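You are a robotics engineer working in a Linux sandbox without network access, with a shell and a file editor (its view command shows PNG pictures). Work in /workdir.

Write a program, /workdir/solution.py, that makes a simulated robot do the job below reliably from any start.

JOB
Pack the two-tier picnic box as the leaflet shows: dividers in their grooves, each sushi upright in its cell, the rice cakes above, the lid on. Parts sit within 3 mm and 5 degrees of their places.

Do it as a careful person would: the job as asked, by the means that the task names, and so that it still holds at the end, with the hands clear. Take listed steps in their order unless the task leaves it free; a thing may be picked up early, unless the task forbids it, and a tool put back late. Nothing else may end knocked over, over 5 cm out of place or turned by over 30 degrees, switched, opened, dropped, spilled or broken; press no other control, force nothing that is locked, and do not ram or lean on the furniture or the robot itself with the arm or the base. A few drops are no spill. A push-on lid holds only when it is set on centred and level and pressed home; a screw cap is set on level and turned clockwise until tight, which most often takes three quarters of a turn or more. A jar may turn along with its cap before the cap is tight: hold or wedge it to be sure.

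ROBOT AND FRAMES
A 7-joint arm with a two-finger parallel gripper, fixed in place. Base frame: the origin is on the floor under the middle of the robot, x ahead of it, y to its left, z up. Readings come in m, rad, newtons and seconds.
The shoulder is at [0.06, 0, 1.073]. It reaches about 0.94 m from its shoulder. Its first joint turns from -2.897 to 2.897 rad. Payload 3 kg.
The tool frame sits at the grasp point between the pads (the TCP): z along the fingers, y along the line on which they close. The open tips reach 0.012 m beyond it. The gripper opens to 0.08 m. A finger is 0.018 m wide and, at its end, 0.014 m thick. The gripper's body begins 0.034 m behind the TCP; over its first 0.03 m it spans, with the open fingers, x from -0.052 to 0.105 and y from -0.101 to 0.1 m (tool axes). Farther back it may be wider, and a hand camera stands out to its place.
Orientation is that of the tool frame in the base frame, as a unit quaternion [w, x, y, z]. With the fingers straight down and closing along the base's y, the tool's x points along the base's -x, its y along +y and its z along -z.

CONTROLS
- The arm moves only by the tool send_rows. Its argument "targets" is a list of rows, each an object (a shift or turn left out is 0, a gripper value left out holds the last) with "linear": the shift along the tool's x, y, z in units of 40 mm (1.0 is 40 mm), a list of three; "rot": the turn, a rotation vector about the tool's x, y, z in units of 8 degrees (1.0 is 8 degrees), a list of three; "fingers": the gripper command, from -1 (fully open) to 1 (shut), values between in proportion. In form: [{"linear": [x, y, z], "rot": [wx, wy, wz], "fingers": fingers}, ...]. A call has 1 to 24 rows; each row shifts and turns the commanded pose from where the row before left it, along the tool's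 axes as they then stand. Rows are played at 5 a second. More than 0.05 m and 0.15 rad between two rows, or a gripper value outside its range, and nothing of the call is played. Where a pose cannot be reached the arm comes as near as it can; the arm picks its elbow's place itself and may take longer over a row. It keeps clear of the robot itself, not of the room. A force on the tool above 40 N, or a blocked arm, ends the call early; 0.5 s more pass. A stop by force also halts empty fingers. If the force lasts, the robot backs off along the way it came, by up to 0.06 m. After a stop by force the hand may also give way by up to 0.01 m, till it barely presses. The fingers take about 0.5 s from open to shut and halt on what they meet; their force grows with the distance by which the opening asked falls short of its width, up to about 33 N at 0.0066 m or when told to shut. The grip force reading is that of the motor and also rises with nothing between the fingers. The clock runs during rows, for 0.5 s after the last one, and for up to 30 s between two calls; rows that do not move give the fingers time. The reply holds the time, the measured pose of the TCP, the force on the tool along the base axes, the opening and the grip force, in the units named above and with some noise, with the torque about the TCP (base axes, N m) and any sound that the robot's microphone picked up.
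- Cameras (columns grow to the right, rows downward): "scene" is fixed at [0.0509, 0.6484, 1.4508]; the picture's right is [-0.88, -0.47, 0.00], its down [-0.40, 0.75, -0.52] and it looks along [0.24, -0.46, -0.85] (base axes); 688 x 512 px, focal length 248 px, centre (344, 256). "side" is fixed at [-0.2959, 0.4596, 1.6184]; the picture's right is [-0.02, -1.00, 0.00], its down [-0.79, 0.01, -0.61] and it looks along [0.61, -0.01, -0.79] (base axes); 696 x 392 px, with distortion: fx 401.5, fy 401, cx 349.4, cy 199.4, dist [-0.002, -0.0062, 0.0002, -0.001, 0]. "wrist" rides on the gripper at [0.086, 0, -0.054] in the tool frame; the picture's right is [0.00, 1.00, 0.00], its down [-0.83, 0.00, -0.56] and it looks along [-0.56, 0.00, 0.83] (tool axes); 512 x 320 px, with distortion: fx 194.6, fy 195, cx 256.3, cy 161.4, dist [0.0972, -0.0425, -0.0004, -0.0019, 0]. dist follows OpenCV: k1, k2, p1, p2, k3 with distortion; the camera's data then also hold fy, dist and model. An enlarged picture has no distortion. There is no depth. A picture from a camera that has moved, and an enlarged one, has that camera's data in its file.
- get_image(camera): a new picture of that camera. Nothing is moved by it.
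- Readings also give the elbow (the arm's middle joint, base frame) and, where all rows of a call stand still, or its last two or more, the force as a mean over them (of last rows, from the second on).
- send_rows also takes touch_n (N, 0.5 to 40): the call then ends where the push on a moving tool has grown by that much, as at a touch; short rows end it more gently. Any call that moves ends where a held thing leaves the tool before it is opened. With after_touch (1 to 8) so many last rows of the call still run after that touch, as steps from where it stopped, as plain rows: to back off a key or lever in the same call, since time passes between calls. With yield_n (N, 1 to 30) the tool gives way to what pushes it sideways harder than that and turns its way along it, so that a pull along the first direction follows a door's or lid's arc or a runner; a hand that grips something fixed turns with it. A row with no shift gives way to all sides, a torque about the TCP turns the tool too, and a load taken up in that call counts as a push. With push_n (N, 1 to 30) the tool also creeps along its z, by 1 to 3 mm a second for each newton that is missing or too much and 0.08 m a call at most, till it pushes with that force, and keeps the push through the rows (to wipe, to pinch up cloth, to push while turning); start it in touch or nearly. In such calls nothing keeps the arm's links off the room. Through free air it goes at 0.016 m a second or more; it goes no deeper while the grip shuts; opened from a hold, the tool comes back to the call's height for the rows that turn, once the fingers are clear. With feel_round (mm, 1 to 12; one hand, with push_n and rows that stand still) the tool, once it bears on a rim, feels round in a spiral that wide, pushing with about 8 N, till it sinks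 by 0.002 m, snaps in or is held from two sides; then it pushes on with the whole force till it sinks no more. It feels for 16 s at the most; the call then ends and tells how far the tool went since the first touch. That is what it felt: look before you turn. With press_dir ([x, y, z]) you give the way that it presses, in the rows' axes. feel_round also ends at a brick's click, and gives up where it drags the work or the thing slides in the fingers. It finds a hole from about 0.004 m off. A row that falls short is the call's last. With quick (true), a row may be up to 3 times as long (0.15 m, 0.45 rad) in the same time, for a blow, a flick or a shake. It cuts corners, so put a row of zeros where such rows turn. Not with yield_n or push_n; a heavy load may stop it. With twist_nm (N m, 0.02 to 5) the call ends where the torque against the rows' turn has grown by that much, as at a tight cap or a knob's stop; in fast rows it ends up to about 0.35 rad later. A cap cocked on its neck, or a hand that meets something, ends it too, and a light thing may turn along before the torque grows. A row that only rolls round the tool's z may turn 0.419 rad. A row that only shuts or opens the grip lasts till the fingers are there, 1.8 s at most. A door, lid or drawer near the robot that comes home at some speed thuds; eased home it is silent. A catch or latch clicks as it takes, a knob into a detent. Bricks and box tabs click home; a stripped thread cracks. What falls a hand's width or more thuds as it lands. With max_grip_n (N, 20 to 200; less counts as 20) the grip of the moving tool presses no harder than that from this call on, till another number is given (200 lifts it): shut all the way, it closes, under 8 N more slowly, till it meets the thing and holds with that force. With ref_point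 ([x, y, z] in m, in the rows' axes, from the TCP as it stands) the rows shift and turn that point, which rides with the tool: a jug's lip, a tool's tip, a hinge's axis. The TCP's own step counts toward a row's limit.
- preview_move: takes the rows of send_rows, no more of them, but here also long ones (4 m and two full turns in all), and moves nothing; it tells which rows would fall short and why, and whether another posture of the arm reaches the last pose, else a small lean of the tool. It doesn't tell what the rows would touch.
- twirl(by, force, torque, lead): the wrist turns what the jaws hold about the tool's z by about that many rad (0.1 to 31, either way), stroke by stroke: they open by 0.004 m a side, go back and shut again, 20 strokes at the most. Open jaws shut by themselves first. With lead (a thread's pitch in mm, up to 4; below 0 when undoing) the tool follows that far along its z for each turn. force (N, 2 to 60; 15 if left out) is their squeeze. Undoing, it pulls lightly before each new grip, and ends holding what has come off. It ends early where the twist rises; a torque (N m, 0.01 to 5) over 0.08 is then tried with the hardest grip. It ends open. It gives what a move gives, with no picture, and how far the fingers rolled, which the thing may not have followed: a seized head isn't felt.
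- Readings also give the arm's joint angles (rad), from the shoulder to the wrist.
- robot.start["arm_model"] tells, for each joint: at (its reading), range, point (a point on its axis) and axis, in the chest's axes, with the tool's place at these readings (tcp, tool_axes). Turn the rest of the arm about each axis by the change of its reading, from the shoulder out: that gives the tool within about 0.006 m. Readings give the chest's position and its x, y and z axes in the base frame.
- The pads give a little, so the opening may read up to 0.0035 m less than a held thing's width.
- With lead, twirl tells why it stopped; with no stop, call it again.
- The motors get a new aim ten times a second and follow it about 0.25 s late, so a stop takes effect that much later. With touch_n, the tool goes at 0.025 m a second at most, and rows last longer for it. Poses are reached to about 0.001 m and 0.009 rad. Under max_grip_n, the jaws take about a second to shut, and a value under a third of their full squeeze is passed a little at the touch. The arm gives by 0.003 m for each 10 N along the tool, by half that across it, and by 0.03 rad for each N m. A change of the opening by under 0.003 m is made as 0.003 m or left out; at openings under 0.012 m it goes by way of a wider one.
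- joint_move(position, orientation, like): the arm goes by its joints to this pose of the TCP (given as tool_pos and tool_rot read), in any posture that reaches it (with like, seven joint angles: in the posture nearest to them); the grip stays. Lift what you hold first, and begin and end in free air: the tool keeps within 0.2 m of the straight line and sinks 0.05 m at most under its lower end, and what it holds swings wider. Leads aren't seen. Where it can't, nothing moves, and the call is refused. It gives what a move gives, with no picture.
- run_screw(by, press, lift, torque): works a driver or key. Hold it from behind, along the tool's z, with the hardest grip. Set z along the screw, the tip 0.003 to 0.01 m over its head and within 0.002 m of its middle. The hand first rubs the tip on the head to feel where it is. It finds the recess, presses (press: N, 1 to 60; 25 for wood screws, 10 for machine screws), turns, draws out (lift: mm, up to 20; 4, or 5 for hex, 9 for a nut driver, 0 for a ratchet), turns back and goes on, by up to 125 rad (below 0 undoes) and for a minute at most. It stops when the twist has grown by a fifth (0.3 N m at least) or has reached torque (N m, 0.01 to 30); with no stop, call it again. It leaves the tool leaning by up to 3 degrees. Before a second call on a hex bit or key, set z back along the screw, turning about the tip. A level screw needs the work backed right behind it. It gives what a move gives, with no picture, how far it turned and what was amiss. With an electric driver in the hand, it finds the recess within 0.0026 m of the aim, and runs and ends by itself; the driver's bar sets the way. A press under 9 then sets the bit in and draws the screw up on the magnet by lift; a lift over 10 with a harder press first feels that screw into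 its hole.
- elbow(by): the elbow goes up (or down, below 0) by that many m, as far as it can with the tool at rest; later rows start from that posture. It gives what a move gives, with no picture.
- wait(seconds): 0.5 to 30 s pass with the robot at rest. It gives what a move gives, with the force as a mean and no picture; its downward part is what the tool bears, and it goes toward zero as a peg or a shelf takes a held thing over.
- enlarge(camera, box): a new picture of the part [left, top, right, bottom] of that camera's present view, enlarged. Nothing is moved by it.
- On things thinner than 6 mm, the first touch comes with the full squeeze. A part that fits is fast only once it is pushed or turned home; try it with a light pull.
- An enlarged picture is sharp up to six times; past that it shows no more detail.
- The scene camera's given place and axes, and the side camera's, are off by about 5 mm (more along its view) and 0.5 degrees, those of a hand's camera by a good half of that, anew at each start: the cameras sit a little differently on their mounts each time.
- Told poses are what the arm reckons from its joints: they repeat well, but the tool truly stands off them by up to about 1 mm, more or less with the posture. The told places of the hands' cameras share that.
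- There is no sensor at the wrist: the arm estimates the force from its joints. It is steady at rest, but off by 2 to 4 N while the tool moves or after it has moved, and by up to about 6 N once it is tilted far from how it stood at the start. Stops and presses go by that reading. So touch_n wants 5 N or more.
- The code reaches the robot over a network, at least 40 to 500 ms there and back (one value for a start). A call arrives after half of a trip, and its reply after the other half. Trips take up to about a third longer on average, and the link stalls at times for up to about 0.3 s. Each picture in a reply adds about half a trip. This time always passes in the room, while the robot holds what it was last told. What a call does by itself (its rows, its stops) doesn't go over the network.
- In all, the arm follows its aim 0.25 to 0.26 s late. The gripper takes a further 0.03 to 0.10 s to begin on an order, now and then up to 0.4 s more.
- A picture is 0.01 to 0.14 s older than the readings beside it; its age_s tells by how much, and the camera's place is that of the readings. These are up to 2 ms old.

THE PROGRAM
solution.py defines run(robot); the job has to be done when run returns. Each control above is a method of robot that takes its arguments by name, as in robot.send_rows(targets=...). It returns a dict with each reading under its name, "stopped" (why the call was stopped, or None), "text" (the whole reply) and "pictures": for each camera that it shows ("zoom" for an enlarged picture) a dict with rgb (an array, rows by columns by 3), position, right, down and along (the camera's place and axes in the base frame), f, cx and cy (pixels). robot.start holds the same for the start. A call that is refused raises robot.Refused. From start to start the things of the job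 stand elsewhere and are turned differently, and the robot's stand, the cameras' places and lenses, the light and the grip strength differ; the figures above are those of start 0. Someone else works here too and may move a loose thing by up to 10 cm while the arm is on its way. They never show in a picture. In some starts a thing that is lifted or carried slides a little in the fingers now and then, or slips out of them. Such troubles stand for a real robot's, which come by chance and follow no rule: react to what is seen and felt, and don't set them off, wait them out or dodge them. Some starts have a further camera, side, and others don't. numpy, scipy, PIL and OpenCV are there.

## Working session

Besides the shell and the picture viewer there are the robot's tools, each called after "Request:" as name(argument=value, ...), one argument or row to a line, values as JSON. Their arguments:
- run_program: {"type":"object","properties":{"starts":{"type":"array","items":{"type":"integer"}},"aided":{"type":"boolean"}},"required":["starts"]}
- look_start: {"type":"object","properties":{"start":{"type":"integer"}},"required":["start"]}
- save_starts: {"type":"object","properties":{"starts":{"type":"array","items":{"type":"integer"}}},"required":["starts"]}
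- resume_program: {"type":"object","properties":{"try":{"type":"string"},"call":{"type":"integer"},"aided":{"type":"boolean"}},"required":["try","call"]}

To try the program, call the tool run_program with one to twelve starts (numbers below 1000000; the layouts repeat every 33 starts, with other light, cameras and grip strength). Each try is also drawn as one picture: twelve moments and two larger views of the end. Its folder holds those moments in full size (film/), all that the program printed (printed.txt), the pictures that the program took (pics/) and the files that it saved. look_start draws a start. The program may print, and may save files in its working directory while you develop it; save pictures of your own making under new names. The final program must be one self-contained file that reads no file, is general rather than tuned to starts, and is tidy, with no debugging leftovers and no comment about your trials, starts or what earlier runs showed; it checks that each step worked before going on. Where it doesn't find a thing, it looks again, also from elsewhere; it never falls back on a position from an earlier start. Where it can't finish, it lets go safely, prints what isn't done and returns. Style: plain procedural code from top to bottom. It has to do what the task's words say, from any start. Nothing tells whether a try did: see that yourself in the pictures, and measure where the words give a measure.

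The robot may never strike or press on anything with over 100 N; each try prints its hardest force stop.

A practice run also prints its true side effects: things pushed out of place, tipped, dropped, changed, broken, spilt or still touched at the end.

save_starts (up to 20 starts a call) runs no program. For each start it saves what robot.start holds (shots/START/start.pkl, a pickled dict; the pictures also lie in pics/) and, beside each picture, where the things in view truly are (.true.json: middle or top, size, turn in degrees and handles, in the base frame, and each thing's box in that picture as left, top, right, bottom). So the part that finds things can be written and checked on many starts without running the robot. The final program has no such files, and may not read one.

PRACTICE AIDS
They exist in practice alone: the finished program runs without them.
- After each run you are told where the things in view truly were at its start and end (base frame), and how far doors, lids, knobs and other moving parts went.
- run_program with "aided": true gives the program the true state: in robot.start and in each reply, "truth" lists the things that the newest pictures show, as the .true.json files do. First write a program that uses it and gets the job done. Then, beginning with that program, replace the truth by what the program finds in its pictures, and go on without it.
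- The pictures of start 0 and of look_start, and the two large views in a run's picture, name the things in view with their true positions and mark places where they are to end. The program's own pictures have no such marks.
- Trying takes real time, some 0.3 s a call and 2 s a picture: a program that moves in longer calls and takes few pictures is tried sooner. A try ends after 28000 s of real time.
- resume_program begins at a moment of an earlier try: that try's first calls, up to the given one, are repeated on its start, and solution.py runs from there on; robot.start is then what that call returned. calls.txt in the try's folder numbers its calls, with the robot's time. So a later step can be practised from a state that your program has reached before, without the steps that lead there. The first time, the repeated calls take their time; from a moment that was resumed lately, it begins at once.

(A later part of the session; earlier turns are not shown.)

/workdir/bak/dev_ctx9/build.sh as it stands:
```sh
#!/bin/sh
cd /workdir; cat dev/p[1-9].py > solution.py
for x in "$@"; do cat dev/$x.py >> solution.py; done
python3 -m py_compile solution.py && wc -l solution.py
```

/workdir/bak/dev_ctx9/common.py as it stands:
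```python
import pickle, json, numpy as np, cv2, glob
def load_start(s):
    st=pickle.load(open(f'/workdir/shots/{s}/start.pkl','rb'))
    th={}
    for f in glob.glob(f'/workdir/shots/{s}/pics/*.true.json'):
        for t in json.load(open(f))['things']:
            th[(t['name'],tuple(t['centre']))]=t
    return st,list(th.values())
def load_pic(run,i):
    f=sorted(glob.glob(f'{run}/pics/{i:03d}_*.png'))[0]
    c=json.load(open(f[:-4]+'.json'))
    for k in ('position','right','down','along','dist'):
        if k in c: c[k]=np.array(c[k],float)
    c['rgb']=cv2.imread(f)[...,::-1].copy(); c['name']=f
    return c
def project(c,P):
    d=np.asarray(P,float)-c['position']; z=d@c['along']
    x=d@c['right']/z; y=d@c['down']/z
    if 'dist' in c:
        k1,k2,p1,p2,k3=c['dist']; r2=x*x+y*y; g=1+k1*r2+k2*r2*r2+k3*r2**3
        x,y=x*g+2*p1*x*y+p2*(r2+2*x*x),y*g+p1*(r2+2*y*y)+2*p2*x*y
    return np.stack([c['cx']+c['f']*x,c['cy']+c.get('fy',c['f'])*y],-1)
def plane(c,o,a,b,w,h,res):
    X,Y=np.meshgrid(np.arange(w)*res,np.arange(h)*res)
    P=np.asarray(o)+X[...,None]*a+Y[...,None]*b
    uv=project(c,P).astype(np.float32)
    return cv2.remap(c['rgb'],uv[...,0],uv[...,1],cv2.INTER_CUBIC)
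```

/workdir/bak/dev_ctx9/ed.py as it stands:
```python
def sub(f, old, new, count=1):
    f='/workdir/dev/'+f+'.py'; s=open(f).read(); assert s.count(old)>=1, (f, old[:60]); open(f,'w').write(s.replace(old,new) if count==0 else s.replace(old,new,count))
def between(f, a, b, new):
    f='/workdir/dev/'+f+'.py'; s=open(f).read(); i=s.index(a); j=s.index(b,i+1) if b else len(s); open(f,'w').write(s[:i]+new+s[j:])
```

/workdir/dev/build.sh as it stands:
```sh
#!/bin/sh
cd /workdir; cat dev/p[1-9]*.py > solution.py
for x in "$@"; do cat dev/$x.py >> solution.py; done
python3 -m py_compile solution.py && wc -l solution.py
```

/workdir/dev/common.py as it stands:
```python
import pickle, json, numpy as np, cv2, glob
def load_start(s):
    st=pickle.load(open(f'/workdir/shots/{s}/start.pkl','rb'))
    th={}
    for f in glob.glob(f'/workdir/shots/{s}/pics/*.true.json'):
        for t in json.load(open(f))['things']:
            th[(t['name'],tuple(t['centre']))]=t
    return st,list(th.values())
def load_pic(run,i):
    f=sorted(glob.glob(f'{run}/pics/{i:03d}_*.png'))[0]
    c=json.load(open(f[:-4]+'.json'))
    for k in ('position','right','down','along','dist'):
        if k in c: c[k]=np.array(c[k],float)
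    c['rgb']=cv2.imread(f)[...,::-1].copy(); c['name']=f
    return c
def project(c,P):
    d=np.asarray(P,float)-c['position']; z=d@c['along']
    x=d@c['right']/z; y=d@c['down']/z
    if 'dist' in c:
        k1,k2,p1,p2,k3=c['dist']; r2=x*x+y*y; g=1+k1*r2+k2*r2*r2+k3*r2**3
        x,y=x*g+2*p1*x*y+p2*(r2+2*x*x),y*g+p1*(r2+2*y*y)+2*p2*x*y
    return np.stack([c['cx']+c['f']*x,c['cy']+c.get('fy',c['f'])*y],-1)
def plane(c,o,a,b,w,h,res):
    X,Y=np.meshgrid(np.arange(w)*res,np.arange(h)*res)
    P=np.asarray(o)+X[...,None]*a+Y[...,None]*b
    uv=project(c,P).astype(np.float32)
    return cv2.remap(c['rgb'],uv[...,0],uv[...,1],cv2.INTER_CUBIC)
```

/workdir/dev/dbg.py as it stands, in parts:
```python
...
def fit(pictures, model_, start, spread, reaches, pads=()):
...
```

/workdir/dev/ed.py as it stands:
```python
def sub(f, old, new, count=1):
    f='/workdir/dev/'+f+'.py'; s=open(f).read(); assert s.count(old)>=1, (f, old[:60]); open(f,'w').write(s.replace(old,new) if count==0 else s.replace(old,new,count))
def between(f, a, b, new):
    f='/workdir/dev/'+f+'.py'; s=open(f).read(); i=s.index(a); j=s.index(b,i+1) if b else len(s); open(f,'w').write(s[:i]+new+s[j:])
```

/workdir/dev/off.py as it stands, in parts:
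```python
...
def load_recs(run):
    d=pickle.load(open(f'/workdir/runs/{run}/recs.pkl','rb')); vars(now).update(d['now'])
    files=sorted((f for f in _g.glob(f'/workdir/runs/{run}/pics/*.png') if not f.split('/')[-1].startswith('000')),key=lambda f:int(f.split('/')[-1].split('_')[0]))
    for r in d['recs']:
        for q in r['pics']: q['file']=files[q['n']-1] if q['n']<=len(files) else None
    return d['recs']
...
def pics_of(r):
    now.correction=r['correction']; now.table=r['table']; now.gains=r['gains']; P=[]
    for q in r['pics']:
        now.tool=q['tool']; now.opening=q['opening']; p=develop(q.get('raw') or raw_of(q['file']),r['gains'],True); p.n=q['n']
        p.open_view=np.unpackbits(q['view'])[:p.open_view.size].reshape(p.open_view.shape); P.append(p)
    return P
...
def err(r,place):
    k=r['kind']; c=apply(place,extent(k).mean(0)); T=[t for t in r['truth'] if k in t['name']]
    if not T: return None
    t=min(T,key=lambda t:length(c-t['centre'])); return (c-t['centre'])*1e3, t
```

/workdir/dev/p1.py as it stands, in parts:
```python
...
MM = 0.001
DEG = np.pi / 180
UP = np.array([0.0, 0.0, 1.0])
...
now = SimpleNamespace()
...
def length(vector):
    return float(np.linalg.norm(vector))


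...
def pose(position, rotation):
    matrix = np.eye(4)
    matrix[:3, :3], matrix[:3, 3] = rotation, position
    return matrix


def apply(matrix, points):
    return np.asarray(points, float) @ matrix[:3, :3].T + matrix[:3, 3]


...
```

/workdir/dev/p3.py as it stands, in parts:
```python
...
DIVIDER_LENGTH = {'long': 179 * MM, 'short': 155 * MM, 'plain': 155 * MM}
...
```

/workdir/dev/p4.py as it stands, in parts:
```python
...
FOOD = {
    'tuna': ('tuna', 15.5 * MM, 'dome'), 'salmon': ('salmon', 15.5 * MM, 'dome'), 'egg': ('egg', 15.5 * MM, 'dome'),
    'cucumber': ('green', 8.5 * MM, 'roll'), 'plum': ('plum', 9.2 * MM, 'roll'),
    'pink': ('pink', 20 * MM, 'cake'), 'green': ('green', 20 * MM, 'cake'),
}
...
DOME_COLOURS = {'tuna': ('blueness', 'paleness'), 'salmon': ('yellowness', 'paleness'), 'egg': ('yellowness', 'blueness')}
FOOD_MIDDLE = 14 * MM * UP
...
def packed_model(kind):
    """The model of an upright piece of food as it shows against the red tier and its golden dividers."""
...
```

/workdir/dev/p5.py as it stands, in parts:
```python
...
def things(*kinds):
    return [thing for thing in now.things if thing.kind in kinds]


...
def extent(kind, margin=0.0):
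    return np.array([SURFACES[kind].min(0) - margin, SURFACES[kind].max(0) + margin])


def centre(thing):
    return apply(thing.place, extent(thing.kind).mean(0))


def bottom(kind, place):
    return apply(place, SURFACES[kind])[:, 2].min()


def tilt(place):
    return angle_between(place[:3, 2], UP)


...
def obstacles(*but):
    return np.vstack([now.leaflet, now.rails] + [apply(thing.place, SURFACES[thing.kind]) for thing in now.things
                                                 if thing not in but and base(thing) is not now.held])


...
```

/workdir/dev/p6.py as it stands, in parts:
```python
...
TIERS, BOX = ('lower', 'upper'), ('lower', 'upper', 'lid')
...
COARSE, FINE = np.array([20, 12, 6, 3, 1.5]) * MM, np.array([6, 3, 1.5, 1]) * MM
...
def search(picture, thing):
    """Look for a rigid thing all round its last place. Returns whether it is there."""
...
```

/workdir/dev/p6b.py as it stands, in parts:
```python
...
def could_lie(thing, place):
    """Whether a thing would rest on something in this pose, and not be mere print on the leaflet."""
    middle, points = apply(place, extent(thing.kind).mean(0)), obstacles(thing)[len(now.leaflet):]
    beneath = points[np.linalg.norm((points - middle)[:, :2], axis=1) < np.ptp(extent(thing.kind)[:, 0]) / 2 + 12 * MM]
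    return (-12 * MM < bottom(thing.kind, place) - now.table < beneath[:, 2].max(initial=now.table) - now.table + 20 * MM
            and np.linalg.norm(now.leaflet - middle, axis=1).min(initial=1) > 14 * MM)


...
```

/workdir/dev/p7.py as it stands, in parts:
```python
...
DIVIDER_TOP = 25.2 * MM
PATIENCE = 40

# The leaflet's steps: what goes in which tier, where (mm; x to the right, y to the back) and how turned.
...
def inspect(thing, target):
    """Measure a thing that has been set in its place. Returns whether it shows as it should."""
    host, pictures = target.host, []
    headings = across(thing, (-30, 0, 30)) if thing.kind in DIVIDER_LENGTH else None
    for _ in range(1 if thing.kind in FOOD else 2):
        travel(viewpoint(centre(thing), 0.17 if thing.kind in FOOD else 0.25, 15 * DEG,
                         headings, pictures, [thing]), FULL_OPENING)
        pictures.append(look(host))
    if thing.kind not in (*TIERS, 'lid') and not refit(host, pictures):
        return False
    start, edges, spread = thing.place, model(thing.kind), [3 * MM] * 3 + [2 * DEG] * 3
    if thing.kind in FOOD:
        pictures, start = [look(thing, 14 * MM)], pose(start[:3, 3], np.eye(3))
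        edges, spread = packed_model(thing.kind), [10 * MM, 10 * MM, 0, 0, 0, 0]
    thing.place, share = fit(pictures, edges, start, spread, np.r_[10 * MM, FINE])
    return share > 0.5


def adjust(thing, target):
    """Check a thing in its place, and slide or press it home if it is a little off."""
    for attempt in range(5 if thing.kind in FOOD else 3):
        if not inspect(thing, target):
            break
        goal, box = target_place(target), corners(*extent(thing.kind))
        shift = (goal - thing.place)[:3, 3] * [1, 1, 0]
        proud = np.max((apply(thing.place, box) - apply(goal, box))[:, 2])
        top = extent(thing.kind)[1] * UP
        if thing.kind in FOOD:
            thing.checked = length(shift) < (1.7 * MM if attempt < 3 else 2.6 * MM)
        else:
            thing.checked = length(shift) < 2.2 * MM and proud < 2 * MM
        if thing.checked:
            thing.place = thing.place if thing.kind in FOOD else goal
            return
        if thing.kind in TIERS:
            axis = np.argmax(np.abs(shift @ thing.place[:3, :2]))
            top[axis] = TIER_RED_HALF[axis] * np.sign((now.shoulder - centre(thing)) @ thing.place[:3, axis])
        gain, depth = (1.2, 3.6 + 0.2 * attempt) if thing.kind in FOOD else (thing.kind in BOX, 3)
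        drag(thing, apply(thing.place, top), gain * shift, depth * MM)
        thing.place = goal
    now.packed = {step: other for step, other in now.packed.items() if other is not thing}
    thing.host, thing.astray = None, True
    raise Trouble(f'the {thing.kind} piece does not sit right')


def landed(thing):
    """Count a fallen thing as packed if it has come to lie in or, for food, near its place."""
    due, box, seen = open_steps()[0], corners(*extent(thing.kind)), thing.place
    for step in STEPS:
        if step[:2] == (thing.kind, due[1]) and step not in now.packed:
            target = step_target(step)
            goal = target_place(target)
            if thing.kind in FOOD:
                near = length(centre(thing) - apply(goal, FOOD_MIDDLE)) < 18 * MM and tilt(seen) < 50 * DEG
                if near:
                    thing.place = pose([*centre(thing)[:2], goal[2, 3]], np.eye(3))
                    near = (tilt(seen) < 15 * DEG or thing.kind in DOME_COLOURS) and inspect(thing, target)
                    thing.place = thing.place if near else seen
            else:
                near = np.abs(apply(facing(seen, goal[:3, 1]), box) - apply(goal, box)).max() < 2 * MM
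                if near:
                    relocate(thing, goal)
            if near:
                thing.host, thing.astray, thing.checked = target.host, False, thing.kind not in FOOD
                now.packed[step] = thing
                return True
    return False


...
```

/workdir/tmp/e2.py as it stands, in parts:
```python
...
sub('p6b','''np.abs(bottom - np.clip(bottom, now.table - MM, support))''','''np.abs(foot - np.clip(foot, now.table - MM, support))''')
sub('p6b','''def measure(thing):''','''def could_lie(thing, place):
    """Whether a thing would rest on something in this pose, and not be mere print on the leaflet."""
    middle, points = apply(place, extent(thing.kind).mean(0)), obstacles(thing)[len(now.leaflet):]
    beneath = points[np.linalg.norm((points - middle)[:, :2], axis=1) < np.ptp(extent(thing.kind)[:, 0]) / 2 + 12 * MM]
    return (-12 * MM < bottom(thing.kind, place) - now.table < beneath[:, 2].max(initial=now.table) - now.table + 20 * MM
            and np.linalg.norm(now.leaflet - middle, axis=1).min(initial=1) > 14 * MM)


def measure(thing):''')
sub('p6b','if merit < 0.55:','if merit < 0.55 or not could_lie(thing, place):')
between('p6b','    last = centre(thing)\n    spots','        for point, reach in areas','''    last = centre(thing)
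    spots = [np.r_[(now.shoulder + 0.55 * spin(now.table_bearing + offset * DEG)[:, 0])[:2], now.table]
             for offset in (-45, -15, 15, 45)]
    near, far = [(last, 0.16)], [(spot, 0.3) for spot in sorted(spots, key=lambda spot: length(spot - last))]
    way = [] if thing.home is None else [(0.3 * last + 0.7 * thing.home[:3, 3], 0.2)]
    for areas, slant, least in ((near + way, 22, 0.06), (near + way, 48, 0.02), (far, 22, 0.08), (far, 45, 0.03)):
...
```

```bash
cd /workdir && cat > tmp/t72.py <<'E'
import sys,glob,os; sys.path.insert(0,'dev')
from off import *
import collections
def test(P,k,start):
    pl,s=fit(P,packed_model(k),start,[10*MM,10*MM,0,0,0,0],np.r_[10*MM,FINE])
    top=pose(28*MM*UP,np.eye(3)); m=packed_model(k)
    mm=lambda eye:[(p-28*MM*UP,t,c) for p,t,c in m(eye+28*MM*UP)]
    p2,s2=fit(P,mm,pl@top,[5*MM,5*MM,0,25*DEG,25*DEG,0],np.r_[10*MM,FINE])
    p3,s3=fit(P,m,pl,[10*MM,10*MM,0,25*DEG,25*DEG,0],np.r_[10*MM,FINE])
    return s,tilt(p2)/DEG,s2,tilt(p3)/DEG,s3
out=pickle.load(open('tmp/inspects.pkl','rb'))
vars(now).update(pickle.load(open('runs/041_start75/recs.pkl','rb'))['now'])
D=collections.defaultdict(list)
for r in out:
    if r['kind'] in DOME_COLOURS: D[r['kind']].append(test(pics_of(r),r['kind'],r['start']))
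for k,v in D.items(): print(k,np.percentile(v,[0,50,98,100],axis=0).T.round(2).tolist())
for s in (1,4,9):
    for r in load_recs(f'043_start{s}'):
        if r['tag']=='food' and r['boxed']:
            e=err(r,r['place'])
            if e and e[1]['tilt']>10:
                for p in pics_of(r): print(r['kind'],e[1]['tilt'],np.round(test([p],r['kind'],pose([*apply(r['place'],FOOD_MIDDLE)[:2],0.75],np.eye(3))),2),end=' ')
                print()
E
python3 tmp/t72.py
```

```text
tuna [[0.7, 0.89, 0.97, 0.98], [0.37, 2.06, 4.78, 5.9], [0.74, 0.93, 1.0, 1.0], [0.36, 2.01, 4.59, 6.07], [0.75, 0.93, 1.0, 1.0]]
salmon [[0.67, 0.81, 0.96, 1.0], [0.21, 3.1, 5.57, 6.57], [0.74, 0.86, 0.96, 0.98], [0.21, 3.02, 5.59, 6.52], [0.7, 0.85, 0.96, 0.98]]
egg [[0.77, 0.86, 0.95, 0.96], [0.59, 2.98, 4.88, 4.92], [0.79, 0.88, 0.96, 1.0], [0.2, 2.9, 4.79, 4.87], [0.77, 0.88, 0.96, 1.0]]
egg 28 [ 0.64 25.54  0.86 25.29  0.83] egg 28 [ 0.51 29.17  0.88 28.11  0.86] 
egg 28 [ 0.35 26.76  0.98 26.88  0.89] egg 28 [ 0.4  12.66  0.76 13.9   0.69] 
tuna 51 [ 0.25 21.41  0.82 20.99  0.84] tuna 51 [ 0.33 40.74  0.53 29.98  0.48] 
salmon 39 [ 0.38 39.71  0.6  34.66  0.42] salmon 39 [ 0.18 68.54  0.8  61.48  0.72] 
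salmon 38 [ 0.35 36.34  0.52 35.04  0.62] salmon 38 [ 0.18 61.61  0.67 69.    0.75] 
salmon 38 [ 0.33 37.95  0.91 36.45  0.89] salmon 38 [ 0.2  61.68  0.65 65.8   0.8 ] 
egg 32 [ 0.36 30.87  0.94 28.78  0.9 ] egg 32 [ 0.45 42.34  0.74 37.39  0.6 ] 
egg 32 [ 0.33 30.53  0.96 29.63  0.86] egg 32 [ 0.41 31.8   0.98 31.07  0.84] 
egg 29 [ 0.47 25.96  0.92 25.75  0.92] egg 29 [ 0.25 29.04  0.88 28.05  0.9 ] 
tuna 47 [ 0.   23.2   0.81 21.93  0.81] tuna 47 [ 0.36 41.45  0.66 38.85  0.59] 
salmon 28 [ 0.14 25.31  0.84 23.89  0.85] salmon 28 [ 0.19 27.76  0.31 39.44  0.38] 
```

```bash
cd /workdir && cat > tmp/t73.py <<'E'
import re,glob,numpy as np
seen=set()
for f in sorted(glob.glob('runs/0[234][0-9]_start*/log.txt')):
    L=open(f).read().split('\n')
    if any('EXP INJECT' in l for l in L): continue
    t=lambda l: float(l[1:7].strip(' ]c')) 
    tp=None; left=None
    for i,l in enumerate(L):
        if not l.startswith('['): continue
        if 'pick ->' in l: tp=t(l); left=None
        if 'left the tool' in l and left is None: left=t(l)
        m=re.search(r'drop_held (\w+)$',l)
        if m and m[1]!='TROUBLE':
            nx=next((x for x in L[i:] if 'seek ->' in x),'')
            lift=not any('pick ->' in x for x in L[max(0,i-12):i]) and (tp is None or t(l)-tp>25)
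            print(f[5:16].strip('/'),m[1],f't{t(l):.0f}','LIFT' if lift else f'+{t(l)-tp:.1f}', '' if left is None or lift else f'left+{left-tp:.1f}',re.sub(r'.*seek -> \w+ | \(.*','',nx))
E
python3 tmp/t73.py | head -60
```

```text
039_start66 cucumber t606 LIFT  t0 table z11
039_start76 tuna t342 LIFT  t0 table z12
039_start77 upper t1206 LIFT  t0 table z23
039_start77 pink t1391 LIFT  t0 table z23
039_start77 lid t1633 +57.3 left+57.3 t5 table z19
039_start77 lid t1887 LIFT  
039_start85 lid t2135 LIFT  
041_start66 tuna t482 LIFT  t0 table z12
041_start67 salmon t471 LIFT  t0 table z13
041_start67 cucumber t780 LIFT  t22 table z17
041_start67 cucumber t855 LIFT  t25 table z17
041_start67 cucumber t1017 +6.9  t147 table z81
041_start68 cucumber t822 +8.0  t138 table z27
041_start72 lower t96 LIFT  t0 tier[ 0  0 25]
041_start72 salmon t664 +3.5  t96 table z15
041_start72 cucumber t1057 LIFT  t0 table z13
041_start75 short t190 LIFT  t1 table z14
041_start77 tuna t273 LIFT  t0 table z13
041_start77 tuna t334 LIFT  t0 table z13
041_start77 tuna t447 +7.2  t163 tier[-53  -4  23]
041_start81 tuna t324 LIFT  t0 table z23
041_start81 salmon t532 LIFT  t0 table z13
041_start84 short t318 LIFT  t13 table z14
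041_start84 salmon t564 LIFT  t0 table z13
041_start84 lid t1389 LIFT  t0 table z11
```

```bash
cd /workdir && cat > tmp/e4.py <<'E'
import sys; sys.path.insert(0,'dev')
from ed import *
sub('p7','''    thing.place, share = fit(pictures, edges, start, spread, np.r_[10 * MM, FINE])
    return share > 0.5
''','''    thing.place, share = fit(pictures, edges, start, spread, np.r_[10 * MM, FINE])
    if thing.kind in DOME_COLOURS and share > 0.5:
        return tilt(fit(pictures, edges, thing.place, [10 * MM, 10 * MM, 0, 25 * DEG, 25 * DEG, 0], FINE)[0]) < 11 * DEG
    return share > 0.5
''')
sub('p7','''            thing.checked = length(shift) < 2.2 * MM and proud < 2 * MM
''','''            thing.checked = max(length(shift), proud) < ((2.1 + 0.4 * attempt) * MM if thing.kind in BOX else GROOVE_DOUBT)
''')
sub('p7','''PATIENCE = 40
''','''GROOVE_DOUBT = 4.5 * MM     # a divider that has missed its grooves is farther off than this
PATIENCE = 40
''')
sub('p7','''                near = length(centre(thing) - apply(goal, FOOD_MIDDLE)) < 18 * MM and tilt(seen) < 50 * DEG
                if near:
                    thing.place = pose([*centre(thing)[:2], goal[2, 3]], np.eye(3))
                    near = (tilt(seen) < 15 * DEG or thing.kind in DOME_COLOURS) and inspect(thing, target)
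                    thing.place = thing.place if near else seen
''','''                near = length(centre(thing) - apply(goal, FOOD_MIDDLE)) < 20 * MM
                if near:
                    thing.place = pose([*centre(thing)[:2], goal[2, 3]], np.eye(3))
                    near = tilt(seen) < (75 if thing.kind in DOME_COLOURS else 15) * DEG and inspect(thing, target)
                    thing.place = thing.place if near else seen
''')
sub('p7','''- apply(goal, box)).max() < 2 * MM
''','''- apply(goal, box)).max() < (
                    2 * MM if thing.kind in BOX else GROOVE_DOUBT)
''')
between('p6b','def could_lie','def measure','''def could_lie(thing, place):
    """Whether a thing would rest on something in this pose, and be neither another thing nor print on the leaflet."""
    middle, points = apply(place, extent(thing.kind).mean(0)), obstacles(thing)[len(now.leaflet):]
    beneath = points[np.linalg.norm((points - middle)[:, :2], axis=1) < np.ptp(extent(thing.kind)[:, 0]) / 2 + 12 * MM]
    peers = [centre(other) for other in things(*DIVIDER_LENGTH, *FOOD) if other is not thing and not other.astray]
    return (now.table - 12 * MM < bottom(thing.kind, place) < beneath[:, 2].max(initial=now.table) + 20 * MM
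            and np.linalg.norm(np.vstack([now.leaflet, *peers]) - middle, axis=1).min(initial=1) > 14 * MM)


''')
sub('p6b','''    last = centre(thing)
    spots''','''    last = centre(thing)
    close = bottom(thing.kind, thing.place) > now.table + 6 * MM and measure(thing)
    if close:
        return close
    spots''')
E
python3 tmp/e4.py; dev/build.sh dbg
```

```text
2494 solution.py
```

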